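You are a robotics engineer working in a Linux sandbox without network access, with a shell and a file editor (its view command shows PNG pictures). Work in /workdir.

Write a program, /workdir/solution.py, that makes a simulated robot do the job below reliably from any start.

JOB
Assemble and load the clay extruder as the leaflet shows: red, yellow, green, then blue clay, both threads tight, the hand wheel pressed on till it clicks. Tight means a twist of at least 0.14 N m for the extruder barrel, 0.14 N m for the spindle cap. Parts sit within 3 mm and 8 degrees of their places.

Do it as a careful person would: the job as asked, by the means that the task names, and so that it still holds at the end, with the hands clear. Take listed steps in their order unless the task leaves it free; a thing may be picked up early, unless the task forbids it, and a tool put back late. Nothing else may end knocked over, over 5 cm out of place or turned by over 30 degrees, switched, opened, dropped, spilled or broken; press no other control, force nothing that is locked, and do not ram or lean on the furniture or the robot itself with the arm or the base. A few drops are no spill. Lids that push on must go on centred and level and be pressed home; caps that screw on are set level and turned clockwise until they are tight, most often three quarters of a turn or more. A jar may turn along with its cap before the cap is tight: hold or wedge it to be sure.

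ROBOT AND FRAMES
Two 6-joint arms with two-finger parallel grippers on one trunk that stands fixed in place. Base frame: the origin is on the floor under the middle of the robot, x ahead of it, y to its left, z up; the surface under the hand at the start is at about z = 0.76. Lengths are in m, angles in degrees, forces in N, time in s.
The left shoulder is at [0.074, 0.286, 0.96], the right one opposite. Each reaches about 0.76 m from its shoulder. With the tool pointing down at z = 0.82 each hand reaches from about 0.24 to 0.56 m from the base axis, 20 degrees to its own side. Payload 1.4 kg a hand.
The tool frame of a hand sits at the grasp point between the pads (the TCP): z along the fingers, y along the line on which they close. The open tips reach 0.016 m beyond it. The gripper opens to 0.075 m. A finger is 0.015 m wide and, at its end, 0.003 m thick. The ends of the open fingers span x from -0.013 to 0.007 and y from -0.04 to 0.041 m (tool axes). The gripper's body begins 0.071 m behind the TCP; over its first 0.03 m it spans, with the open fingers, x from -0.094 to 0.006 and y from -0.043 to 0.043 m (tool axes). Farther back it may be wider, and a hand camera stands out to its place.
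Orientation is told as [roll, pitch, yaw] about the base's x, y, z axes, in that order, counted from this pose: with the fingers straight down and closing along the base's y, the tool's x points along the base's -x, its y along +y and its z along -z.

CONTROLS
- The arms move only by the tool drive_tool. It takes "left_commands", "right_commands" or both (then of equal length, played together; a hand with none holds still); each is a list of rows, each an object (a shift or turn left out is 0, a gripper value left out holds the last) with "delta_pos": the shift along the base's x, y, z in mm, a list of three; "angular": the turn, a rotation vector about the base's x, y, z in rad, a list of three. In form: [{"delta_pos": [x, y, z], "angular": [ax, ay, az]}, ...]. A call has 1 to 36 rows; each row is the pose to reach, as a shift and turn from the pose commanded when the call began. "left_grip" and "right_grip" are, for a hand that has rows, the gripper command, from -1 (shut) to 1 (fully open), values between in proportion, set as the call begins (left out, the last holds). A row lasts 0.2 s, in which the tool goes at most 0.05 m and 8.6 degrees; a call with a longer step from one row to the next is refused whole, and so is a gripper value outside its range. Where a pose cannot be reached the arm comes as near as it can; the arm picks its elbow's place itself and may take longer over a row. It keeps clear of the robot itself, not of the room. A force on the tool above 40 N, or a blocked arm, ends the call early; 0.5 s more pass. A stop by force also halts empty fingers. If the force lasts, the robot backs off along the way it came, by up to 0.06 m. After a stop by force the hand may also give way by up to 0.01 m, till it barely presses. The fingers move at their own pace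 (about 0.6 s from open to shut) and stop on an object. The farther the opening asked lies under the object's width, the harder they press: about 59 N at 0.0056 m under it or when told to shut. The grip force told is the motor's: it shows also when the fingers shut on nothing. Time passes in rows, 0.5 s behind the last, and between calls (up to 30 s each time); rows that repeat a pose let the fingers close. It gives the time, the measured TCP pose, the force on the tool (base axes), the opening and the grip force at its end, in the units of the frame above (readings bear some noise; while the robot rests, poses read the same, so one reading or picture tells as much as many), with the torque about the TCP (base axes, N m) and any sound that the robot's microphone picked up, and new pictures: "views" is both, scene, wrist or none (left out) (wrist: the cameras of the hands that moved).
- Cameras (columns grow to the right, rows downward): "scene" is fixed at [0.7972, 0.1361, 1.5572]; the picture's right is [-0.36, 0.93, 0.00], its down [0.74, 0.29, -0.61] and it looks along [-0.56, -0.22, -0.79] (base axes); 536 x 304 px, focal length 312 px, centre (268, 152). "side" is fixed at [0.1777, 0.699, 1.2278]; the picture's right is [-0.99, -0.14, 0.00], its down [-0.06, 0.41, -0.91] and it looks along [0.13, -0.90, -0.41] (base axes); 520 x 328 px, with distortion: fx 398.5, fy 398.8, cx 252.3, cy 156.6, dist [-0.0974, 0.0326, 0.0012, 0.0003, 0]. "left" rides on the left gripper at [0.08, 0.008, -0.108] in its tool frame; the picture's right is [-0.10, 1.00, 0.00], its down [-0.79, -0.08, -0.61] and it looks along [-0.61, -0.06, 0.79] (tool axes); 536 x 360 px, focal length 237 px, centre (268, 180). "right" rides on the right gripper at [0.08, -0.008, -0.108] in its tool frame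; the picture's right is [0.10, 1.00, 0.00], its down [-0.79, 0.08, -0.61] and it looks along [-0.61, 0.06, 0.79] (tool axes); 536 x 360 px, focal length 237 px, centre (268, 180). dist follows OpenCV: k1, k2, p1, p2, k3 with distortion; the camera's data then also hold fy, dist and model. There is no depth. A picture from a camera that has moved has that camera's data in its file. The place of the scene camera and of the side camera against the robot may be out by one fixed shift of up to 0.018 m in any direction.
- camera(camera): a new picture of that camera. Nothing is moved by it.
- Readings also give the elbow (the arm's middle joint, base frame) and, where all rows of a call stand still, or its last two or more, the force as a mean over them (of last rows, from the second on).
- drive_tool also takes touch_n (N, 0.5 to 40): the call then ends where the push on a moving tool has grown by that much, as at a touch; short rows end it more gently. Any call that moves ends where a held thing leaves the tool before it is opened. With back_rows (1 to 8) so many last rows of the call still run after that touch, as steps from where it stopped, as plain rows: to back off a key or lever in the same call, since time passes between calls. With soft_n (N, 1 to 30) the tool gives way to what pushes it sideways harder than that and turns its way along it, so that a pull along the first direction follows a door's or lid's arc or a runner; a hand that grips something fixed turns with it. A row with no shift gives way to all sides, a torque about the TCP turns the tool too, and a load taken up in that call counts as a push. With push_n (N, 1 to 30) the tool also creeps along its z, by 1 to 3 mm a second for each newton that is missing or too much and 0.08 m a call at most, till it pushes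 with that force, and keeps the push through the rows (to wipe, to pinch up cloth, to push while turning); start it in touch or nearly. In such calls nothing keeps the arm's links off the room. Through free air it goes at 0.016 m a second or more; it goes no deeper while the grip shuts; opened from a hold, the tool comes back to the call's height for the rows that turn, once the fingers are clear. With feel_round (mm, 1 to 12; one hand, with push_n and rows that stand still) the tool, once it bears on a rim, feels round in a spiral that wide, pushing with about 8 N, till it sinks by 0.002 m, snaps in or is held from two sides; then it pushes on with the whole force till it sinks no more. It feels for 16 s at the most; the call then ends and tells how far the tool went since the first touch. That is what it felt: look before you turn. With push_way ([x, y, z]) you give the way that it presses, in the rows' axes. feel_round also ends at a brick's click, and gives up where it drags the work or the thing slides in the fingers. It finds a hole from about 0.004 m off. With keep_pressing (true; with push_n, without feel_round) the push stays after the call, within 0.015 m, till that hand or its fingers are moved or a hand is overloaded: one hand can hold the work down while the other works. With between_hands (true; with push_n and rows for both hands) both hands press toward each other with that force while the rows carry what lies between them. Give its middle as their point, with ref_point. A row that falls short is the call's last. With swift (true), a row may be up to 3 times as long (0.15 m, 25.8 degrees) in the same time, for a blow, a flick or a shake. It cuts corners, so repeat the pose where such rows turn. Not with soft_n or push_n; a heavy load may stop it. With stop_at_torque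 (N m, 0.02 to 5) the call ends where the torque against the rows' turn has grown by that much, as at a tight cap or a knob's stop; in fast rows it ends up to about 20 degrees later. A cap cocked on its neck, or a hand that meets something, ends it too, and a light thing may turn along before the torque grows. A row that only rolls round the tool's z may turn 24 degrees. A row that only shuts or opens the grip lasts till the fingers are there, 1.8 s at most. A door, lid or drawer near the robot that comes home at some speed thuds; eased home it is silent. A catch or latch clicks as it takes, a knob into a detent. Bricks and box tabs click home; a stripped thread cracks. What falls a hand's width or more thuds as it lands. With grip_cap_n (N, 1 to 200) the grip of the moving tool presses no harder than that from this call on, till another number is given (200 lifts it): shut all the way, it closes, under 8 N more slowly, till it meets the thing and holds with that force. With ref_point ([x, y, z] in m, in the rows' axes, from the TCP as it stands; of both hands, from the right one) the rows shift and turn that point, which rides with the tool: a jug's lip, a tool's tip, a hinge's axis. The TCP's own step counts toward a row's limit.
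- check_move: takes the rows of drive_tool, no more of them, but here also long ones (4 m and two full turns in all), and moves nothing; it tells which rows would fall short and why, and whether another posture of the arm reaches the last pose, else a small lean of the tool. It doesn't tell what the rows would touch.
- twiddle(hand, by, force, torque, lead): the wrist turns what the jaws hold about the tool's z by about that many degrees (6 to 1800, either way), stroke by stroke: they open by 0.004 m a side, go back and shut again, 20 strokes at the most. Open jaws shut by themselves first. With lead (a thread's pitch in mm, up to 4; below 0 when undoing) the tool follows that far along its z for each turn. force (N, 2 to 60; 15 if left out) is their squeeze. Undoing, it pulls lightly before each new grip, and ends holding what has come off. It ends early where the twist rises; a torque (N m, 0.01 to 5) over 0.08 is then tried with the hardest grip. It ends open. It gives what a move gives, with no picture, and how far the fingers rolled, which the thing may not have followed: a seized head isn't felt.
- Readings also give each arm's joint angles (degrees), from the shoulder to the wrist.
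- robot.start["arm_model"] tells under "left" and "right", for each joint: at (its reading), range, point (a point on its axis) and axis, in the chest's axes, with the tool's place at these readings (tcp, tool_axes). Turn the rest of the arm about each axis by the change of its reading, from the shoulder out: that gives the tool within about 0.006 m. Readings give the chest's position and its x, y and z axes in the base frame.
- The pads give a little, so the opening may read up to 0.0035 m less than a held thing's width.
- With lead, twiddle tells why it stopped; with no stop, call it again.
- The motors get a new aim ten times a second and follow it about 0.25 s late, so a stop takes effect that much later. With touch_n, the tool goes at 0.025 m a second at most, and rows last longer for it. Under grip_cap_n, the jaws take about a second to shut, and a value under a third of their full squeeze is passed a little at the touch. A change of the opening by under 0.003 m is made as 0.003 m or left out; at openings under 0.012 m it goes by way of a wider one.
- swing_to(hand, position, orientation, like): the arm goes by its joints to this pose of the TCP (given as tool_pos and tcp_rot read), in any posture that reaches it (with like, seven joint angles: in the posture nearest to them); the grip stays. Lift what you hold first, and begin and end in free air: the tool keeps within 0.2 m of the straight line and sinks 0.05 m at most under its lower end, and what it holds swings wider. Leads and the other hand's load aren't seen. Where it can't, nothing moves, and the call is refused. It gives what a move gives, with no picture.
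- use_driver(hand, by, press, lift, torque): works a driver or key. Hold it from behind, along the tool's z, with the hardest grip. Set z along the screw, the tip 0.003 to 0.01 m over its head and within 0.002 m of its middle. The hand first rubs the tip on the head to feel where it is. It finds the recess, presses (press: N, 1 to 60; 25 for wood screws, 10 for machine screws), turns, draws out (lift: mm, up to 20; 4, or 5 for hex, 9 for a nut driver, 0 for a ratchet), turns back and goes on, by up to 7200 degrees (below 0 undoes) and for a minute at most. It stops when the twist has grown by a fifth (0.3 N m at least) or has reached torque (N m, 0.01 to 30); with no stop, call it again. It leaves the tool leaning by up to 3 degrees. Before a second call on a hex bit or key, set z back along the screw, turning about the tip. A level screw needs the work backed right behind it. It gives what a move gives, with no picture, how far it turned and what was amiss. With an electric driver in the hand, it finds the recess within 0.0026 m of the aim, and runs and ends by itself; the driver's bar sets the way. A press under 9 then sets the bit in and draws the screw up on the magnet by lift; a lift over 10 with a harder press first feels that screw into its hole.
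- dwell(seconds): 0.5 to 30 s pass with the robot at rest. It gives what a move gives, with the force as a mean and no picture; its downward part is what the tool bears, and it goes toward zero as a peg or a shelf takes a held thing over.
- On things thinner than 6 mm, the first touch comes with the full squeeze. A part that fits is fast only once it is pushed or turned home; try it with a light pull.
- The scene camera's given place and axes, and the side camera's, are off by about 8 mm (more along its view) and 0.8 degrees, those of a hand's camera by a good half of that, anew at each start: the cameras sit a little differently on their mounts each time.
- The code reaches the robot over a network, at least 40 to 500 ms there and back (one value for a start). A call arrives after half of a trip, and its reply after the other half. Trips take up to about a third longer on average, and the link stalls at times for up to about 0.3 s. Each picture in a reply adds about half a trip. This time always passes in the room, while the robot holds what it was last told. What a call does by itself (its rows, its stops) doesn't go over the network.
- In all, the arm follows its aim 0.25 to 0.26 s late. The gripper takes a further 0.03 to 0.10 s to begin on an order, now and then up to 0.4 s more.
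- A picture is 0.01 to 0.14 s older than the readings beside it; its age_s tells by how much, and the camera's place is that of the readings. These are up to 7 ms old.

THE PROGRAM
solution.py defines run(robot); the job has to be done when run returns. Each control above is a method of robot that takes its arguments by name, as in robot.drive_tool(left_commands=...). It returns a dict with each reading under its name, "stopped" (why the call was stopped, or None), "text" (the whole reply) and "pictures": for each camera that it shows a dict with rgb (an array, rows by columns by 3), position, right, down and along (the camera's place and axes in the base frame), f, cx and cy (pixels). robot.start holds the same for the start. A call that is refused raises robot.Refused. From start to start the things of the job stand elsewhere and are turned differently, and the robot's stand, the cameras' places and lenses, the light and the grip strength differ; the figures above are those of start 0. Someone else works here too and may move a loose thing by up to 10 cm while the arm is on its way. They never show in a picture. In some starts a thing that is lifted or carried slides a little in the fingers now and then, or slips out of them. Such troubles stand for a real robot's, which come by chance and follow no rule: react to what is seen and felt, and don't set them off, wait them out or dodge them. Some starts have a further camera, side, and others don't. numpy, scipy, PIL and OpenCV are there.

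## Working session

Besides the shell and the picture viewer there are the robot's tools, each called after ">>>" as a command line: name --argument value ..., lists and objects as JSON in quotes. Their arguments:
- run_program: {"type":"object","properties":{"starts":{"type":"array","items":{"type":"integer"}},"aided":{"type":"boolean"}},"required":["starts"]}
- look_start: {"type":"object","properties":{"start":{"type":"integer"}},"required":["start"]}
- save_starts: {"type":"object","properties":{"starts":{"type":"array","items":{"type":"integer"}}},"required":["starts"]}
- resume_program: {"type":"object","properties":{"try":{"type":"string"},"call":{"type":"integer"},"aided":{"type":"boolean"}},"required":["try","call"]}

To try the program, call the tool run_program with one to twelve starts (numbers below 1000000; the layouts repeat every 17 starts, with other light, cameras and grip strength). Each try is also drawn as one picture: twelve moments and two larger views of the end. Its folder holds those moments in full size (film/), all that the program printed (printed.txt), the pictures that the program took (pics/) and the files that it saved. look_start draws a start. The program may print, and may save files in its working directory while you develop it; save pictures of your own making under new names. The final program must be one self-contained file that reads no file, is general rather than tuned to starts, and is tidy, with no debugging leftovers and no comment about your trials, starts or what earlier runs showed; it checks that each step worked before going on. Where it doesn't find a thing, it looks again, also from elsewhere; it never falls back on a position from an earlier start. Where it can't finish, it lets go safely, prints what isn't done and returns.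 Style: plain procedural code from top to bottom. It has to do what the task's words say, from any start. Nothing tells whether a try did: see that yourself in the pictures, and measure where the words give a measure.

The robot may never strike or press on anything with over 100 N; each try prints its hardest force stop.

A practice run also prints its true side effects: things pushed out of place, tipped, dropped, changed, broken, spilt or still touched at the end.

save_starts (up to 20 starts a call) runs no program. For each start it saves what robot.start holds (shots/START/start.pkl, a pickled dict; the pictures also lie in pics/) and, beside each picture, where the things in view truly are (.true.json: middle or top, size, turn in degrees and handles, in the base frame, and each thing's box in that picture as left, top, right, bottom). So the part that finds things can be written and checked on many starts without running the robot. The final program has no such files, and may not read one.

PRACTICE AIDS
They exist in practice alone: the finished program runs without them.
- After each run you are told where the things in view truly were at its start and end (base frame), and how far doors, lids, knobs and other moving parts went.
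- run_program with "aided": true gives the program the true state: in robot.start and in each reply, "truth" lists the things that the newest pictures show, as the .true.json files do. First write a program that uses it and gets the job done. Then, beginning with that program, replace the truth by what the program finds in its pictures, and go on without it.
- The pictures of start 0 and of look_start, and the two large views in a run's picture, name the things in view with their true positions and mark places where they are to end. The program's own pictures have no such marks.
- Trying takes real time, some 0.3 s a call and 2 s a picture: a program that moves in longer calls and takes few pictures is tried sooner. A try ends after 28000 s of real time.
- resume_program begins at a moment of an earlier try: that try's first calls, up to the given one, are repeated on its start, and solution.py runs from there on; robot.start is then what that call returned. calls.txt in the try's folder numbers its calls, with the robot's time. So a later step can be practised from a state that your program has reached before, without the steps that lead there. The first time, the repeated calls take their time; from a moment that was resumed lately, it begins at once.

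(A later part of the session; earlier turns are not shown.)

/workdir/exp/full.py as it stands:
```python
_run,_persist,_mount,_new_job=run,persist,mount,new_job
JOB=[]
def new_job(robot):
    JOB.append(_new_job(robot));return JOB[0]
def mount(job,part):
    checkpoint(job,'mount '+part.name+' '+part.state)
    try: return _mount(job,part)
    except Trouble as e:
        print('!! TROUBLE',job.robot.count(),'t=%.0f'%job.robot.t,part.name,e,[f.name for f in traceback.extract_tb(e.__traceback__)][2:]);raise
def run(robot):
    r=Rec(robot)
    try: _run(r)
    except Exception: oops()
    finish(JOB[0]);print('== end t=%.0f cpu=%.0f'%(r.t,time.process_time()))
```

>>> run_program --starts '[10,13]' --aided true

```text
start 10: the program ran to its end; ended at 2226 s after 790 calls; force stops 0; side effects: ext yellow on the floor; picture: runs/036_start10/film.png
truly, at the start (base frame, m): brass die middle [0.332, -0.037, 0.774], turned 174.0 degrees; clay pellet middle [0.436, -0.088, 0.778], turned 75.0 degrees; clay pellet middle [0.342, 0.085, 0.778], turned 78.0 degrees; clay pellet middle [0.303, 0.038, 0.778], turned 2.0 degrees; clay pellet middle [0.335, 0.146, 0.778], turned -7.0 degrees; piston middle [0.362, 0.293, 0.776], turned 60.0 degrees; extruder barrel middle [0.416, 0.244, 0.788], turned 92.0 degrees; spindle cap middle [0.512, -0.156, 0.783], turned 75.0 degrees; hand wheel middle [0.351, -0.278, 0.782], turned -65.0 degrees; extruder board middle [0.42, 0.01, 0.764], turned -90.0 degrees; extruder stand middle [0.47, 0.01, 0.799], turned -90.0 degrees; extruder leaflet middle [0.7, -0.003, 0.893], turned -86.0 degrees
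truly, at the end (base frame, m): brass die middle [0.432, 0.004, 0.829], turned 122.0 degrees; clay pellet middle [0.436, -0.089, 0.778], turned 75.0 degrees; clay pellet middle [-0.437, 0.294, 0.01], turned -47.0 degrees; clay pellet middle [0.303, 0.037, 0.778], turned 2.0 degrees; clay pellet middle [0.335, 0.145, 0.778], turned -7.0 degrees; piston middle [0.362, 0.292, 0.776], turned 60.0 degrees; extruder barrel middle [0.431, 0.004, 0.869], turned 169.0 degrees; spindle cap middle [0.514, -0.157, 0.783], turned 60.0 degrees; hand wheel middle [0.351, -0.279, 0.782], turned -65.0 degrees; extruder stand middle [0.431, 0.004, 0.799], turned -131.0 degrees; extruder board middle [0.42, 0.009, 0.764], turned -90.0 degrees
truly, parts that move: cat's head turns from -20 (shut) to 20 (open) degrees: -0 at the start, -0 to -0 on the way, -0 at the end

start 13: the program ran to its end; ended at 1418 s after 517 calls; force stops 0; side effects: none; picture: runs/036_start13/film.png
truly, at the start (base frame, m): brass die middle [0.274, 0.091, 0.774], turned -26.0 degrees; clay pellet middle [0.316, -0.148, 0.778], turned 178.0 degrees; clay pellet middle [0.478, -0.271, 0.778], turned -5.0 degrees; clay pellet middle [0.366, -0.12, 0.778], turned 12.0 degrees; clay pellet middle [0.258, 0.033, 0.778], turned -174.0 degrees; piston middle [0.411, 0.258, 0.776], turned -39.0 degrees; extruder barrel middle [0.338, 0.276, 0.786], turned 166.0 degrees; spindle cap middle [0.25, -0.212, 0.783], turned 68.0 degrees; hand wheel middle [0.317, -0.274, 0.782], turned -128.0 degrees; extruder stand middle [0.42, 0.01, 0.799], turned -90.0 degrees; extruder board middle [0.37, 0.01, 0.764], turned -90.0 degrees; extruder leaflet middle [0.654, -0.038, 0.893], turned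 -93.0 degrees
truly, at the end (base frame, m): brass die middle [0.367, -0.032, 0.829], turned 144.0 degrees; clay pellet middle [0.316, -0.148, 0.778], turned 178.0 degrees; clay pellet middle [0.478, -0.271, 0.778], turned -5.0 degrees; clay pellet middle [0.366, -0.12, 0.778], turned 12.0 degrees; clay pellet middle [0.26, 0.037, 0.778], turned 149.0 degrees; piston middle [0.411, 0.258, 0.776], turned -39.0 degrees; extruder barrel middle [0.367, -0.032, 0.873], turned -102.0 degrees; spindle cap middle [0.25, -0.212, 0.783], turned 68.0 degrees; hand wheel middle [0.317, -0.274, 0.782], turned -128.0 degrees; extruder stand middle [0.367, -0.032, 0.799], turned 98.0 degrees; extruder board middle [0.37, 0.01, 0.764], turned -90.0 degrees; burnt clay offcut middle [0.69, -0.326, 0.764], turned -38.0 degrees
truly, parts that move: cat's head turns from -20 (shut) to 20 (open) degrees: -0 at the start, -0 to -0 on the way, -0 at the end
```

```bash
cd /workdir && ls && ls runs | tail -8 && wc -l src/*.py exp/common.py exp/full.py && cat runs/036_start10/debug.txt | cut -c1-220 | head -220
```

```text
__pycache__
ba.py
build.py
cl.py
dev.py
exp
kin0.py
lib0.py
looks.py
mont.py
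old
pics
raw.py
runs
sfm.py
shots
solution.py
src
start0
sv.py
t1.py
t10.py
t11.py
t12.py
t13.py
t13b.py
t14.py
t15.py
t16.py
t17.py
t18.py
t19.py
t2.py
t20.py
t21.py
t22.py
t23.py
t24.py
t25.py
t26.py
t27.py
t28.py
t29.py
t3.py
t30.py
t31.py
t32.py
t33.py
t34.py
t35.py
t36.py
t37.py
t38.py
t39.py
t4.py
t40.py
t5.py
t6.py
t7.py
t8.py
t9.py
t_truth.py
v
vis0.py
z.py
033_start5
033_start6
033_start7
033_start8
034_start10
035_start10
036_start10
036_start13
   217 src/a_base.py
   230 src/b_shapes.py
   268 src/c_move.py
   208 src/d_see.py
    83 src/e_look.py
   105 src/e_survey.py
   229 src/e_t_find.py
   323 src/f_hold.py
   206 src/g_fit.py
    82 src/h_job.py
    82 exp/common.py
    14 exp/full.py
  2047 total
board left [0.49 0.04 0.77] [0.92 0.89]
  look 5 left {'mat': 0.93, 'stand': 0.92} [-0.3  0.4  0.4 -0.2 -0.5 -0.7] [] 0.1s
  look 7 left {'mat': 0.91, 'stand': 0.92} [-0.6 -0.7 -0.3  0.   0.1  0.1] [] 0.1s
  look 9 left {'mat': 0.96, 'stand': 0.88} [-0.3 -1.6 -0.3 -0.4 -0.3  0.3] [] 0.1s
  look 11 left {'mat': 0.93, 'stand': 0.91} [-0.8 -1.  -0.5  0.4 -0.1 -0.3] [] 0.1s
  look 13 left {'mat': 0.9, 'stand': 0.94} [ 0.   0.2  0.2  0.2  0.  -0.3] [] 0.1s
  look 16 right {'mat': 0.88, 'stand': 0.93} [ 2.6  7.1 -7.5 -0.  -4.9 -2.4] [] 0.7s
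  look 18 right {'mat': 0.93, 'stand': 0.91} [-0.9  0.   0.2 -0.2 -0.1 -0.1] [] 0.1s
  look 20 right {'mat': 0.85, 'stand': 0.87} [ 0.7  0.2  0.7 -0.  -0.   0.3] [] 0.1s
  look 22 right {'mat': 0.97, 'stand': 0.94} [-0.9  0.7 -0.4 -0.3  0.1 -0.2] [] 0.1s
  look 24 right {'mat': 0.92, 'stand': 0.9} [-1.1  2.  -3.8 -0.8 -0.2  0.2] [] 0.1s
survey red 0.67 [446.7  -83.14 777.9 ] 0.0
survey green 0.55 [312.43  41.41 777.98] 0.48
survey blue 0.56 [342.99 150.09 777.94] 179.73
survey cap 0.27 [ 524.7  -151.56  783.09] 105.61
survey wheel 0.31 [ 363.33 -274.59  782.11] 0.5
survey barrel 0.23 [423.32 249.24 787.93] 94.31
survey yellow 0.39 [351.21  89.1  777.95] 179.72
survey die 0.47 [342.06 -33.8  774.51] 0.03
survey piston 0.3 [369.01 297.86 776.08] 0.49
== checkpoint 24 mount die loose t=43
  look 26 right {'mat': 0.93, 'stand': 0.81} [-1.1 -0.9  0.8  0.   0.1  0.2] [] 0.1s
  look 28 right {'mat': 0.94, 'stand': 0.76} [-0.4 -0.3  1.2 -0.5 -0.2  0. ] [] 0.1s
close green 0.28 [-0.34 -0.92 -0.  ] 179.52
close die 0.52 [-0.26 -0.16  0.04] 0.24
grip die right 25 1.99 0.99
  look 30 right {'mat': 0.95, 'stand': 0.83, 'die': 0.77} [ 0.5  0.1 -0.5 -0.1  0.  -0. ] [array([0.4, 0.3, 0. ])] 0.1s
  look 32 right {'mat': 0.94, 'stand': 0.75, 'die': 0.76} [ 0.3  0.3 -0.1 -0.1  0.   0. ] [array([ 0.1, -0. ,  0.1])] 0.1s
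pick die 1 [ 0.8  -0.43  0.9 ]
closed die 20.9 21.2 6
  look 41 left {'mat': 0.93, 'stand': 0.84, 'die': 0.85} [-1.2  0.4 -0.5  0.1  0.6  0.4] [array([-0.5, -0.5, -1.7])] 0.1s
  look 42 right {'mat': 0.89, 'stand': 0.86, 'die': 0.75} [-1.   0.6 -0.6 -0.1  0.1  0.2] [array([-0.7,  1.2,  0. ])] 0.1s
align die 33.12 [ 1.76 -1.71 -0.  ] 0.49
  look 45 left {'mat': 0.93, 'stand': 0.87, 'die': 0.77} [0.1 0.1 0.1 0.  0.  0. ] [array([-0.1, -0.1, -0.3])] 0.1s
  look 46 right {'mat': 0.88, 'stand': 0.88, 'die': 0.82} [ 0.4 -0.3  0.2  0.   0.1 -0. ] [array([ 0.3, -0.3,  0.1])] 0.1s
align die 8.75 [-0.05  0.79 -0.  ] 1.7
  look 51 left {'mat': 0.93, 'stand': 0.85, 'die': 0.76} [-0.1 -0.  -0.1  0.   0.  -0. ] [array([-0.1, -0.1, -0.5])] 0.1s
  look 52 right {'mat': 0.9, 'stand': 0.86, 'die': 0.84} [-0.  -0.1 -0.1  0.   0.  -0.1] [array([ 0.1, -0.1,  0.2])] 0.1s
align die 8.82 [-0.18  0.28  0.  ] 2.03
set die 2.25 2.96
set die 2.25 2.96
set die 2.25 2.96
  look 55 left {'mat': 0.92, 'stand': 0.89, 'die': 0.66} [-0.1  0.   0.1  0.   0.   0. ] [array([-0.5, -0.3, -1.3])] 0.9s
  look 56 right {'mat': 0.88, 'stand': 0.92, 'die': 0.8} [ 0.3 -0.1  0.1 -0.  -0.1  0. ] [array([0.6, 0.1, 1.1])] 0.1s
set in die 2.39 [0.78 0.87 2.39]
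  look 59 left {'mat': 0.92, 'stand': 0.71} [ 0.1 -0.1 -0.2  0.   0.  -0. ] [] 0.1s
  look 60 right {'mat': 0.87, 'stand': 0.72} [-0.5 -0.1 -0.1 -0.1  0.1 -0. ] [] 0.1s
depth die 5.0 0.57 5.5 0.53
die is in place
== checkpoint 60 mount barrel loose t=120
  look 62 left {'mat': 0.95, 'stand': 0.86} [-0.4 -0.7 -0.6  0.   0.1 -0.1] [] 0.1s
  look 64 left {'mat': 0.93, 'stand': 0.4} [-0.   0.1 -0.1 -0.1  0.   0.1] [] 0.6s
close barrel 0.19 [21.12  1.94 -0.37] 94.82
close piston 0.26 [-0.7  -0.99 -0.01] 179.56
grip barrel left 60 1.62 0.64
  look 66 left {'mat': 0.91, 'stand': 0.0, 'barrel': 0.72} [-0.1 -0.1 -0.7  0.  -0.2  0.1] [array([-0.4, -0. , -0.1])] 0.1s
  look 68 left {'mat': 0.92, 'stand': 0.0, 'barrel': 0.73} [-0.5 -0.6 -0.1 -0.  -0.1 -0.1] [array([-0.1,  0.1, -0.1])] 0.1s
pick barrel 0 [ 0.79 -0.33  3.19]
closed barrel 27.0 32.6 6
  look 75 right {'mat': 0.96, 'stand': 0.93, 'barrel': 0.81} [-0.4 -0.4  0.2 -0.   0.2 -0. ] [array([-0.6,  0.4, -2.1])] 0.1s
  look 76 left {'mat': 0.92, 'stand': 0.66, 'barrel': 0.76} [-0.2 -0.1 -0.8  0.1  0.1 -0.2] [array([-0.4, -0.9, -0.1])] 0.1s
align barrel 26.88 [ 6.66 -1.75 -0.  ] 1.87
  look 78 right {'mat': 0.95, 'stand': 0.93, 'barrel': 0.78} [-0.  -0.1  0.   0.   0.  -0. ] [array([ 0.5, -0.1, -0.1])] 0.1s
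  look 79 left {'mat': 0.92, 'stand': 0.87, 'barrel': 0.81} [ 0.4  0.7 -0.3  0.  -0.  -0. ] [array([ 0.1,  0.8, -0.2])] 0.1s
align barrel 6.56 [ 6.75 -1.63  0.  ] 2.01
  look 84 right {'mat': 0.95, 'stand': 0.93, 'barrel': 0.8} [-0.1 -0.1 -0.  -0.   0.  -0. ] [array([ 0.1,  0. , -0.6])] 0.1s
  look 85 left {'mat': 0.93, 'stand': 0.88, 'barrel': 0.81} [ 0.2  0.4 -0.2  0.   0.   0. ] [array([0.1, 0.5, 0. ])] 0.1s
align barrel 13.83 [-0.81 -0.07  0.  ] 0.62
  look 87 right {'mat': 0.95, 'stand': 0.94, 'barrel': 0.81} [-0.1 -0.   0.1  0.   0.  -0. ] [array([ 0.1, -0. , -0.1])] 0.1s
  look 88 left {'mat': 0.92, 'stand': 0.88, 'barrel': 0.79} [ 0.2  0.2 -0.1  0.  -0.   0. ] [array([0.1, 0.3, 0. ])] 0.1s
align barrel 13.94 [-0.83  0.03  0.  ] 0.65
  look 94 right {'mat': 0.95, 'stand': 0.93, 'barrel': 0.77} [-0.1  0.1  0.  -0.   0.   0. ] [array([-0.8,  0.2, -0.6])] 0.1s
  look 95 left {'mat': 0.91, 'stand': 0.86, 'barrel': 0.76} [-0.5 -1.3  0.2 -0.  -0.  -0.3] [array([-0.6, -2. ,  0.6])] 0.1s
align barrel 13.63 [ 0.55  1.64 -0.  ] 1.01
  look 99 right {'mat': 0.95, 'stand': 0.93, 'barrel': 0.8} [-0.1 -0.1  0.  -0.   0.  -0. ] [array([ 0.3, -0.1, -0.2])] 0.1s
  look 100 left {'mat': 0.93, 'stand': 0.87, 'barrel': 0.79} [ 0.3  0.7 -0.2  0.   0.   0.1] [array([ 0.3,  1. , -0.1])] 0.1s
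align barrel 13.93 [-1.31 -0.53 -0.  ] 0.6
  look 102 right {'mat': 0.96, 'stand': 0.92, 'barrel': 0.79} [ 0.  -0.1 -0.1 -0.  -0.  -0. ] [array([ 0.1, -0. ,  0.4])] 0.1s
  look 103 left {'mat': 0.92, 'stand': 0.88, 'barrel': 0.77} [ 0.1  0.4 -0.1  0.   0.   0. ] [array([ 0.1,  0.5, -0.4])] 0.1s
align barrel 13.49 [-1.16 -0.66  0.  ] 0.68
  look 111 right {'mat': 0.96, 'stand': 0.94, 'barrel': 0.82} [-0.  -0.  -0.1  0.   0.  -0. ] [array([-0.3,  0. , -0.7])] 0.1s
  look 112 left {'mat': 0.92, 'stand': 0.88, 'barrel': 0.76} [-0.3 -0.3 -0.2 -0.   0.1 -0.1] [array([-0.2, -0.5,  0.1])] 0.1s
align barrel 14.07 [-0.44  0.49  0.  ] 0.74
  look 115 right {'mat': 0.96, 'stand': 0.92, 'barrel': 0.8} [-0.  -0.  -0.1  0.   0.  -0. ] [array([-0.4,  0.1, -0.2])] 0.1s
  look 116 left {'mat': 0.92, 'stand': 0.82, 'barrel': 0.79} [-0.3 -0.6  0.1 -0.  -0.  -0.1] [array([-0.3, -0.9,  0.2])] 0.1s
align barrel 7.32 [ 0.05  0.84 -0.  ] 0.94
  look 119 right {'mat': 0.95, 'stand': 0.91, 'barrel': 0.82} [-0.1 -0.  -0.  -0.   0.  -0. ] [array([-0.1,  0.1, -0.3])] 0.1s
  look 120 left {'mat': 0.92, 'stand': 0.88, 'barrel': 0.78} [-0.1 -0.1 -0.2  0.   0.  -0. ] [array([-0.1, -0.2,  0. ])] 0.1s
align barrel 7.49 [-0.59  0.02 -0.  ] 0.74
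set barrel 7.79 8.0
set barrel 7.79 8.0
set barrel 7.79 8.0
  look 123 right {'mat': 0.94, 'stand': 0.87, 'barrel': 0.75} [-0.1 -0.  -0.  -0.   0.   0. ] [array([ 0.7, -0.1,  0.7])] 0.1s
  look 124 left {'mat': 0.92, 'stand': 0.88, 'barrel': 0.8} [ 0.3  1.  -0.2  0.1  0.1  0.2] [array([ 0.4,  1.7, -0.7])] 0.1s
set in barrel 7.25 [-0.22  0.37  7.25]
turning left 40 51
  look 128 left {'mat': 0.92, 'stand': 0.93, 'barrel': 0.83} [-0.4 -0.  -0.5  0.1  0.1 -0. ] [] 0.1s
closed barrel 27.0 30.4 3
stroke 149.38 149.38 0.07 [-10.4   2.2   0.6] 27.0
closed barrel 27.0 30.2 3
stroke 298.53 149.15 0.12 [-9.9  3.   1.5] 27.0
closed barrel 27.0 31.1 6
stroke 447.66 149.13 0.1 [-10.5   2.    0.6] 26.6
closed barrel 27.0 30.9 6
stroke 597.14 149.48 0.08 [-10.    2.2   0.9] 26.6
closed barrel 27.0 32.6 6
stroke 746.11 148.97 0.1 [-10.1   1.8   1.4] 26.6
closed barrel 26.6 31.6 3
stroke 896.5 150.39 0.09 [-11.5   2.1   1.2] 26.6
closed barrel 26.6 31.8 3
stroke 1022.18 125.68 0.1 [-8.1  1.8  2.4] 26.6
stroke 1031.51 9.33 0.09 [-8.4  1.7  7.4] 26.6
stroke 1040.37 8.86 0.11 [-8.2  2.   5.7] 26.6
closed barrel 27.0 30.3 3
stroke 1049.78 9.41 0.16 [ 3.5 -6.8  8.1] 27.0
stroke 1058.01 8.23 0.24 [ 2.2 -5.   7. ] 27.0
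stroke 1066.43 8.42 0.36 [ 3.3 -5.2  7.3] 27.0
stroke 1074.29 7.86 0.7 [ 4.4 -7.4  6.7] 27.0
stroke 1083.92 9.63 0.45 [ 4.9 -6.3  7. ] 27.4
  look 183 left {'mat': 0.86, 'stand': 0.84} [-1.3 -1.4 -1.4 -0.   0.2 -0.4] [] 0.1s
  look 185 right {'mat': 0.88, 'stand': 0.74} [-0.5  0.3 -0.6  0.   0.2 -0.1] [] 0.1s
depth barrel -3.0 0.01 14.0 0.0
!! TROUBLE 185 t=378 barrel the barrel does not show in its place []
barrel: the barrel does not show in its place
barrel: the left arm did not get where it was sent
  TEXT ['heard: thud']
  TEXT ['heard: thud']
  look 191 left {'mat': 0.97, 'stand': 0.07} [ 0.8  0.7  0.3  0.1 -0.1  0.2] [] 0.8s
  look 193 right {'mat': 0.95, 'stand': 0.06} [ 0.1 -0.2 -0.1 -0.1 -0.  -0.1] [] 0.6s
  look 195 left {'mat': 0.92, 'stand': 0.79} [ 0.5  0.1 -0.1  0.1 -0.1  0.2] [] 0.1s
  look 197 right {'mat': 0.93, 'stand': 0.8} [-0.2 -0.9  0.2 -0.2  0.1 -0.1] [] 0.1s
depth barrel -2.0 0.05 14.0 0.0
== checkpoint 197 mount barrel lost t=416
  look 200 left {'mat': 0.95, 'stand': 0.75} [ 0.9 -0.3  0.3  0.1 -0.3 -0.1] [] 0.1s
  look 202 left {'mat': 0.93, 'stand': 0.72} [-0.7 -0.2  0.3 -0.  -0.  -0.1] [] 0.1s
  look 204 left {'mat': 0.92, 'stand': 0.87} [ 0.8  0.3  0.3 -0.1 -0.  -0.2] [] 0.1s
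  look 206 left {'mat': 0.93, 'stand': 0.75} [ 0.1  0.6 -0.8 -0.2 -0.1  0.2] [] 0.1s
  look 208 left {'mat': 0.92, 'stand': 0.89} [ 0.7 -0.6 -0.2 -0.2 -0.4 -0.2] [] 0.1s
  look 211 right {'mat': 0.93, 'stand': 0.82} [ 0.7  1.4  0.5  0.1 -0.1  0.2] [] 0.1s
  look 213 right {'mat': 0.96, 'stand': 0.83} [-0.1 -0.1  0.   0.  -0.1 -0. ] [] 0.1s
  look 215 right {'mat': 0.96, 'stand': 0.84} [ 0.5  0.5  0.2 -0.  -0.1  0.1] [] 0.1s
  look 217 right {'mat': 0.96, 'stand': 0.85} [ 0.3  0.3 -0.2  0.  -0.1 -0. ] [] 0.1s
  look 219 right {'mat': 0.92, 'stand': 0.84} [ 0.3  0.  -0.1 -0.1 -0.1 -0.1] [] 0.1s
survey red 0.59 [445.67 -83.05 777.9 ] 0.0
survey green 0.61 [311.6   40.95 777.97] 0.43
survey blue 0.65 [342.66 149.39 777.92] 179.88
survey cap 0.3 [ 524.25 -152.65  782.78] 106.38
survey wheel 0.27 [ 361.72 -273.75  782.08] 0.38
survey barrel 0.09 [ 287.79 -302.41  778.91] 94.34
survey yellow 0.06 [368.2  295.54 777.97] 0.45
survey piston 0.3 [368.55 296.45 776.05] 179.7
  look 221 right {'mat': 0.88, 'stand': 0.0} [-0.6  0.5 -0.2  0.1  0.1 -0.1] [] 0.7s
  look 223 right {'mat': 0.97, 'stand': 0.88} [ 0.2  0.6  0.1 -0.   0.1  0.1] [] 0.1s
close wheel 0.37 [ 0.83 -0.94  0.02] 0.46
close barrel 0.12 [ -19.13 -136.58   -0.34] 94.9
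  look 225 left {'mat': 0.0, 'stand': 0.0} [0. 0. 0. 0. 0. 0.] [] 0.6s
  look 227 left {'mat': 0.85, 'stand': 0.0} [-1.2 -0.4 -1.  -0.1  0.3 -0.1] [] 0.7s
close barrel 0.08 [ 4.57 -1.25  0.42] 94.07
  look 229 right {'mat': 0.0, 'stand': 0.0} [0. 0. 0. 0. 0. 0.] [] 0.6s
  look 231 right {'mat': 0.96, 'stand': 0.0} [-0.7  0.2 -0.3  0.1  0.2  0. ] [] 0.7s
close barrel 0.1 [22.39 80.19  0.12] 95.01
  look 234 left {'mat': 0.96, 'stand': 0.81} [-0.4 -0.3  0.2 -0.1  0.  -0.2] [] 0.1s
  look 236 left {'mat': 0.94, 'stand': 0.88} [ 0.7  0.4 -0.7 -0.1 -0.3  0.1] [] 0.1s
  look 238 left {'mat': 0.96, 'stand': 0.87} [ 0.5 -0.  -0.2 -0.  -0.4 -0.1] [] 0.1s
  look 240 left {'mat': 0.93, 'stand': 0.84} [ 0.1  0.2 -0.2 -0.  -0.1 -0.2] [] 0.1s
  look 242 left {'mat': 0.94, 'stand': 0.88} [ 0.5  0.4  0.1  0.1  0.1 -0. ] [] 0.1s
  look 245 right {'mat': 0.96, 'stand': 0.83} [-0.2 -0.1 -0.  -0.   0.  -0.1] [] 0.1s
  look 247 right {'mat': 0.95, 'stand': 0.85} [ 0.2  0.4  0.1  0.  -0.1  0.1] [] 0.1s
  look 249 right {'mat': 0.96, 'stand': 0.82} [ 0.2  0.4  0.4 -0.1 -0.1  0.1] [] 0.1s
  look 251 right {'mat': 0.96, 'stand': 0.85} [ 0.2  0.3  0.1  0.  -0.   0.1] [] 0.1s
  look 253 right {'mat': 0.96, 'stand': 0.79} [ 0.   0.  -0.2 -0.   0.1  0.1] [] 0.1s
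survey red 0.6 [444.69 -84.35 777.98] 0.47
survey green 0.62 [311.3   40.81 777.98] 179.52
survey blue 0.64 [342.75 149.34 777.98] 179.52
survey cap 0.31 [ 524.41 -151.93  783.02] 105.79
survey wheel 0.32 [ 361.84 -273.98  782.08] 0.36
survey barrel 0.08 [567.21 475.28 778.68] 95.03
survey yellow 0.05 [369.   296.64 777.92] 0.14
survey piston 0.19 [368.27 296.87 776.  ] 179.99
  look 255 left {'mat': 0.0, 'stand': 0.0} [0. 0. 0. 0. 0. 0.] [] 0.6s
  look 257 left {'mat': 0.93, 'stand': 0.72} [-1.5 -0.3 -0.9 -0.1  0.3 -0. ] [] 0.1s
close barrel 0.1 [ -20.81 -205.22    9.4 ] 94.1
  look 259 left {'mat': 0.0, 'stand': 0.0} [0. 0. 0. 0. 0. 0.] [] 0.5s
  look 261 left {'mat': 0.0, 'stand': 0.0} [0. 0. 0. 0. 0. 0.] [] 0.6s
close barrel 0.06 [ 35.04 -40.75  -0.02] 94.74
  STOP drive_tool stopped in row 21 (left hand): the arm was blocked (hand on something outside); the commanded pose is now the measured one
  TEXT ['stops so far: 1', 'stopped in row 21 (left hand): the arm was blocked (hand on something outside); the commanded pose is now the measured one']
!! TROUBLE 262 t=630 barrel the left arm was stopped: stopped in row 21 (left hand): the arm was blocked (hand on something outside); the commanded pose is now the measured one ['fetch', 'locate', 'come_close', 'go_and_f
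barrel: the left arm was stopped: stopped in row 21 (left hand): the arm was blocked (hand on something outside); the commanded pose is now the measured one
  TEXT ['stops so far: 1']
  TEXT ['stops so far: 1']
  look 265 left {'mat': 0.97, 'stand': 0.23} [-0.  -0.1  0.1 -0.  -0.4 -0.2] [] 0.7s
  TEXT ['stops so far: 1']
  look 267 right {'mat': 0.93, 'stand': 0.19} [ 0.   0.2  0.1  0.  -0.   0. ] [] 0.8s
== checkpoint 267 mount barrel loose t=649
  TEXT ['stops so far: 1']
  look 269 left {'mat': 0.9, 'stand': 0.88} [ 0.5  0.2  0.5 -0.   0.1  0.1] [] 0.1s
  TEXT ['stops so far: 1']
  look 271 left {'mat': 0.94, 'stand': 0.91} [-0.5  0.3  0.2  0.  -0.1 -0.1] [] 0.1s
close green 0.64 [ 0.41 -0.31 -0.05] 179.81
close barrel 0.1 [103.79 -83.27  45.69] 101.1
  TEXT ['stops so far: 1']
  look 273 left {'mat': 0.89, 'stand': 0.0} [-0.6 -1.  -0.8 -0.1  0.2 -0.1] [] 0.7s
  TEXT ['stops so far: 1']
  look 275 left {'mat': 0.87, 'stand': 0.79} [-1.   1.5 -1.   0.   0.   0.3] [] 0.1s
close barrel 0.09 [ 15.97 171.42  -8.93] 95.0
  TEXT ['stops so far: 1']
  look 277 left {'mat': 0.93, 'stand': 0.86} [-0.7  0.2 -0.6  0.1  0.   0.1] [] 0.1s
  TEXT ['stops so far: 1']
  look 279 left {'mat': 0.96, 'stand': 0.0} [-0.7 -0.6 -0.9 -0.   0.2 -0.1] [] 0.6s
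close barrel 0.11 [-117.18 -139.61   23.37] 120.24
  TEXT ['stops so far: 1']
  TEXT ['stops so far: 1']
  look 282 left {'mat': 0.96, 'stand': 0.89} [-0.  -0.4 -0.  -0.1  0.  -0.1] [] 0.1s
  TEXT ['stops so far: 1']
  look 284 left {'mat': 0.88, 'stand': 0.91} [-0.1  0.3 -0.  -0.1 -0.1  0.2] [] 0.1s
  TEXT ['stops so far: 1']
  look 286 left {'mat': 0.95, 'stand': 0.88} [ 0.6 -0.6 -0.1 -0.2 -0.3 -0.1] [] 0.1s
  TEXT ['stops so far: 1']
  look 288 left {'mat': 0.9, 'stand': 0.84} [-0.1  0.1  0.1  0.1  0.  -0.1] [] 0.1s
```

```bash
cd /workdir && cat src/g_fit.py src/h_job.py
```

```text
# ---------------------------------------------------------------- pushing and turning home

def depth_in_seat(job, part):
    return seat_of(job, part)[2, 3] - lower_end(part)[2]


def entry_depth(arm, part):
    """How deep the held part goes in unforced before its thread, its seat or the fingertips stop it."""
    bare = apply(tool_pose(arm), TIP_CORNERS)[:, 2].min() - lower_end(part)[2]
    return min(part.entry, bare - 0.3 * MM) if part.plug else part.entry


def stir(job, arm, part, force, radius):
    """Bear down lightly and circle, so that the part finds its way in."""
    angles = np.arange(16) * np.pi / 4
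    shifts = radius * np.minimum(0.25 + angles / (2 * np.pi), 1) * np.array([np.cos(angles), np.sin(angles)])
    motion = jacobian(arm, lower_end(part)) * np.array([1, 1, 1, 0.03, 0.03, 0.03])[:, None]
    steps = (np.linalg.pinv(np.vstack([motion, np.diag([0.1, 0.3, 0.15, 0.02, 0.02, 0.05])]))[:, :2] @ shifts).T
    leads = np.tanh(np.diff(steps, axis=0, prepend=0) / (0.08 * DEG)) * arm.drag * (1 - SHOULDER)
    rest = arm.q + arm.sag + SHOULDER * arm.drag + bearing_down(arm, arm.q, part.pad, force)
    drive(job, arm, [rest, *(rest + steps + leads), rest, rest])


def relax(job, arm):
    drive(job, arm, [arm.q + arm.sag])


def set_in(job, arm, part):
    """Line the held part up and lower it into its seat; where it catches on the rim, stir, then lift it and begin again."""
    for _ in range(4):
        align(job, arm, part, 0.7 * MM)
        depth = entry_depth(arm, part)
        lower_to(job, arm, part, seat_of(job, part)[2, 3] - depth - 0.5 * MM, free=False)
        for force, radius in ((1, 1.5), (2, 2.5), (3.5, 3)):
            note("set", part.name, depth_in_seat(job, part) / MM, depth / MM)
            if depth_in_seat(job, part) < depth - 1.5 * MM:
                stir(job, arm, part, force, radius * MM)
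        relax(job, arm)
        measure_load(job, arm, part)
        note("set in", part.name, depth_in_seat(job, part) / MM, (seat_of(job, part)[:3, 3] - lower_end(part)) / MM)
        if depth_in_seat(job, part) > 0.65 * depth and norm((seat_of(job, part)[:3, 3] - lower_end(part))[:2]) < 2.5 * MM:
            return
        lower_to(job, arm, part, seat_of(job, part)[2, 3] + 0.012, free=False)
    raise Trouble("the %s would not go into its seat" % part.name)


def seat_part(job, part, depth, doubt_in_depth=MM):
    """From now on the part belongs to the stand."""
    matrix = seat_of(job, part) @ pose(EZ * (part.shape.half - depth))
    put(job, part, "fitted", job.stand, matrix, [0.2 * MM, 0.2 * MM, doubt_in_depth], 0.2 * DEG)


def leave_in_place(job, arm, part):
    arm.held = None
    seat_part(job, part, part.entry if part.screws else depth_in_seat(job, part))
    set_grip(job, arm, wide_enough(part) if part.plug else OPEN, rows=2)
    lift_clear(job, arm)


def depth_seen(job, part):
    """How deep the part sits on its seat as both hands see it, or None if it does not show there."""
    seat = seat_of(job, part)
    part.state, views = "lost", []
    depths = np.arange(-3 * MM, part.home + 3 * MM, 0.5 * MM)
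    hearts = apply(seat, np.outer(part.shape.half + part.shape.heart - depths, EZ))
    for arm in job.arms:
        face_seat(job, arm, part)
        views.append(keep_view(job, look(job, arm)))
    merits = pose_merits(job, views, part, hearts, np.tile(EZ, (len(hearts), 1)), ready(views, part))
    note("depth", part.name, depths[merits.argmax()] / MM, merits.max(), part.home / MM, merits[np.argmin(abs(depths - part.home))])
    if merits.max() > 0.7 * part.least_merit:
        seat_part(job, part, depths[merits.argmax()])
        return depths[merits.argmax()]
    return None


def face_seat(job, arm, part):
    """Bring the camera to see the part on or in its seat."""
    top = apply(seat_of(job, part), EZ * (2 * part.shape.half - part.home))
    heart = apply(seat_of(job, part), EZ * (part.shape.half + part.shape.heart - part.home))
    rise = 0.6 if part.name in ("die", "piston") else 0.25
    point = top if part.name in ("die", "piston") else heart

    def merit(eyes):
        return -5 * norm(eyes - point) - 2 * abs(unit(eyes - point)[:, 2] - rise)

    points = np.vstack([point, ring_of_points(point, 0.015), ring_of_points(place_of(job.stand) + EZ * BRIDGE_TOP, 0.035)])
    go_and_face(job, arm, points, 0.13, 0.25, merit, job.parts + [job.stand])


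def press(job, arm, point, forces):
    """Bear down at this point of the hand, harder and harder, till something clicks."""
    for force in forces:
        if not job.clicked:
            aims = [arm.q + arm.sag + bearing_down(arm, arm.q, point, share * force) for share in (0.85, 1, 1, 1)]
            drive(job, arm, aims, may_stop=True)
            note("press", force, job.reading[arm.name + "_force"], job.clicked)
    relax(job, arm)


def press_with_fingertips(job, part, forces):
    """Set the shut fingertips on top of a part that sits too high, and bear down on it."""
    top, tip = apply(world_pose(part), EZ * part.shape.half), np.array([3, 0, 15.3]) * MM
    options = []
    for arm in job.arms:
        yaws, leans = np.meshgrid(bearing(top - arm.base) + np.array([-20, 0, 20]) * DEG, np.arange(0, 61, 10) * DEG)
        rotations = tool_rotation(yaws.ravel(), leans.ravel())
        q, room = joints_for(arm, pose(top - rotations @ tip, rotations))
        options += [(min(r, 15 * DEG) - 0.1 * lean, arm, one) for r, lean, one in zip(room, leans.ravel(), q)]
    _, arm, q = max(options, key=lambda option: option[0])
    reach = norm(level(top - arm.base))
    travel(job, arm, q - SHOULDER * 0.04 / reach, opening=0, grip_cap_n=200)
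    look(job, arm)
    follow(job, arm, joint_line(arm.q, q - SHOULDER * 0.008 / reach), 0.01)

    def miss():
        way = jacobian(arm, top)[:3, 1]
        shift = apply(world_pose(part), EZ * part.shape.half) - apply(tool_pose(arm), tip)
        return top, shift - way * shift[2] / way[2], way

    look(job, arm)
    nudge_onto(job, arm, miss, MM)
    sink = apply(tool_pose(arm), tip)[2] - top[2] + min(part.home - depth_in_seat(job, part), 0.01)
    follow(job, arm, joint_line(arm.q, arm.q + SHOULDER * sink / reach), 0.005, free=False)
    press(job, arm, tip, forces)
    lift_clear(job, arm)


# ---------------------------------------------------------------- screwing

THREAD, PITCH = 1080 * DEG, 2 * MM
PATH_STEP = 3 * DEG


def turning_range(job, arm, part, grip):
    """Joint angles for the longest clockwise stroke that the arm can make with this grip on the seated part."""
    headings = bearing(place_of(part) - arm.base) + np.arange(25, -26, -1) * PATH_STEP
    q, merit = postures_over(job, arm, part, grip, lower_end(part), headings)
    gaps = clearance(job, arm, q, hand_balls(OPEN), present(job), [part, other_arm(job, arm)])
    fine = (slack(q) > 8 * DEG) & (merit > -3) & (gaps > 0.012) & (abs(q[:, 4]) < 70 * DEG)
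    run = max(np.split(np.arange(len(q)), np.flatnonzero(~fine)), key=len)
    return q[run[fine[run]]]


def stroke(job, arm, part, path, speed, force):
    """Turn the gripped part along the path, bearing down on it. Tells the twist at the end."""
    rows = paced(arm, np.vstack([arm.q, path[1:]]), speed)
    push = np.array([bearing_down(arm, q, part.pad, force) for q in rows])
    aims = rows[1:] + arm.sag + last_directions(rows) * arm.drag + push[1:]
    before = tool_pose(arm)
    reading = drive(job, arm, [rows[0] + arm.sag + push[0], *aims, aims[-1]])
    angle = -twist_between(before, tool_pose(arm))[5]
    part.pose = shifted(part.pose, -EZ * np.clip(THREAD - part.turned, 0, max(angle, 0)) / (2 * np.pi) * PITCH)
    part.turned += angle
    note("stroke", part.turned / DEG, angle / DEG, reading[arm.name + "_ft_torque"][2], reading[arm.name + "_force"], arm.opening / MM)
    return reading[arm.name + "_ft_torque"][2]


def reach_round(job, part):
    """Bring the open hand that has the longest stroke round the seated part."""
    options = [(arm, grip_in_part(part, 0.0, lean * DEG), lean) for arm in job.arms for lean in range(40, 91, 10)]
    arm, grip, _ = max(options, key=lambda one: len(turning_range(job, one[0], part, one[1])) - abs(one[2] - 45) / 10)
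    path = turning_range(job, arm, part, grip)
    note("turning", arm.name, _, len(path))
    if len(path) < 8:
        raise Trouble("neither hand can turn the %s" % part.name)
    park(job, other_arm(job, arm))
    tool = tool_pose(arm, path[len(path) // 2])
    travel(job, arm, joints_for(arm, shifted(tool, -tool[:3, 2] * 0.075))[0], opening=OPEN, grip_cap_n=200)
    view = look(job, arm)
    if not shows(view, part) or not shows(view, job.stand):
        raise Trouble("the %s does not show on its seat" % part.name)
    path = turning_range(job, arm, part, grip)
    slide(job, arm, tool_pose(arm, path[len(path) // 2]), 0.015)
    return arm, grip


def is_tight(part, twists):
    """The joints' friction shows as a twist too, so only what rises well above the lightest twist counts."""
    rises = np.array(twists) - np.clip(min(twists, default=0), 0, 0.2)
    return (rises[-6:] > 0.35).sum() >= (2 if part.turned > THREAD else 5) or (rises[-10:] > 0.17).sum() >= 8


def screw_on(job, part):
    """Turn the seated part down its thread in long strokes, and then in short steps till it is tight."""
    arm, grip = reach_round(job, part)
    twists = []
    while not is_tight(part, twists):
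        if part.turned > 1.7 * THREAD:
            part.turned = 0.9 * THREAD
            raise Trouble("the %s does not get tight" % part.name)
        path = turning_range(job, arm, part, grip)
        follow(job, arm, path[:norm(path - arm.q).argmin() + 1][::-1], 0.045)
        close_on(job, arm, part, 35)
        for _ in range(len(path) // 2):
            rest, loose = path[norm(path - arm.q).argmin():], int((THREAD - 55 * DEG - part.turned) / PATH_STEP)
            if len(rest) < 4 or is_tight(part, twists):
                break
            if loose > 3:
                stroke(job, arm, part, rest[:loose + 1], 0.043, 3)
            else:
                twists.append(stroke(job, arm, part, rest[:4], 0.014, 8))
        relax(job, arm)
        set_grip(job, arm, OPEN)
    lift_clear(job, arm)
    doubt(job, job.stand, [1.5 * MM, 1.5 * MM, 0], [0, 0, 2 * DEG])
# ---------------------------------------------------------------- the job

PRESSES = (12, 17, 22, 28, 34, 40)


def mount(job, part):
    """Carry on with this part from whatever state it is in till it is home."""
    if part.state != "fitted":
        fetch(job, part)
        arm, part.turned, job.clicked = part.parent, 0.0, False
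        set_in(job, arm, part)
        if part is job.wheel:
            press(job, arm, part.pad, PRESSES)
        leave_in_place(job, arm, part)
    if part.screws:
        screw_on(job, part)
    for _ in range(3):
        depth = depth_seen(job, part)
        if depth is None:
            raise Trouble("the %s does not show in its place" % part.name)
        if depth > part.home - (4 if part.shape is PELLET else 2) * MM and (job.clicked or part is not job.wheel):
            return seat_part(job, part, part.home, 0.4 * MM)
        if part.screws:
            part.turned = THREAD - (part.home - depth - MM) / PITCH * 2 * np.pi
            break
        press_with_fingertips(job, part, PRESSES if part is job.wheel else (2, 3))
    raise Trouble("the %s is not home" % part.name)


def free_hands(job):
    """After trouble: give up a load that is gone, let go of all that is not carried, and lift the hands clear."""
    for arm in job.arms:
        if lost_load(arm):
            arm.held.state, arm.held = "lost", None
        if arm.held is None and job.reading[arm.name + "_grasp_force"] > 2 and arm.opening > 0.008:
            set_grip(job, arm, min(arm.opening + 0.02, OPEN), rows=2)
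        lift_clear(job, arm)


def regroup(job, part, attempt):
    """Make sure again of the stand and of where the part is."""
    free_hands(job)
    find_stand(job)
    if part.state == "held" and attempt % 2 == 0:
        set_down(job, part.parent, part)
    elif part.state in ("lost", "fitted"):
        depth_seen(job, part)


def persist(job, part):
    for attempt in range(10):
        try:
            if attempt:
                regroup(job, part, attempt)
            return mount(job, part)
        except (Trouble, job.robot.Refused) as trouble:
            print("%s: %s" % (part.name, trouble))
    raise Trouble("gave up on the %s" % part.name)


def withdraw(job):
    """Lay down what is still held and take both hands away."""
    for step in [free_hands] + [lambda job, arm=arm: arm.held and set_down(job, arm, arm.held) for arm in job.arms] \
            + [lambda job, arm=arm: park(job, arm) for arm in job.arms]:
        try:
            step(job)
        except (Trouble, job.robot.Refused) as trouble:
            print("withdrawing: %s" % trouble)


def run(robot):
    job = new_job(robot)
    waiting = list(job.parts)
    try:
        find_board(job)
        find_parts(job)
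        while waiting:
            persist(job, waiting[0])
            print("%s is in place" % waiting.pop(0).name)
    except (Trouble, robot.Refused) as trouble:
        print("%s; not done: %s" % (trouble, ", ".join(part.name for part in waiting)))
    withdraw(job)
```

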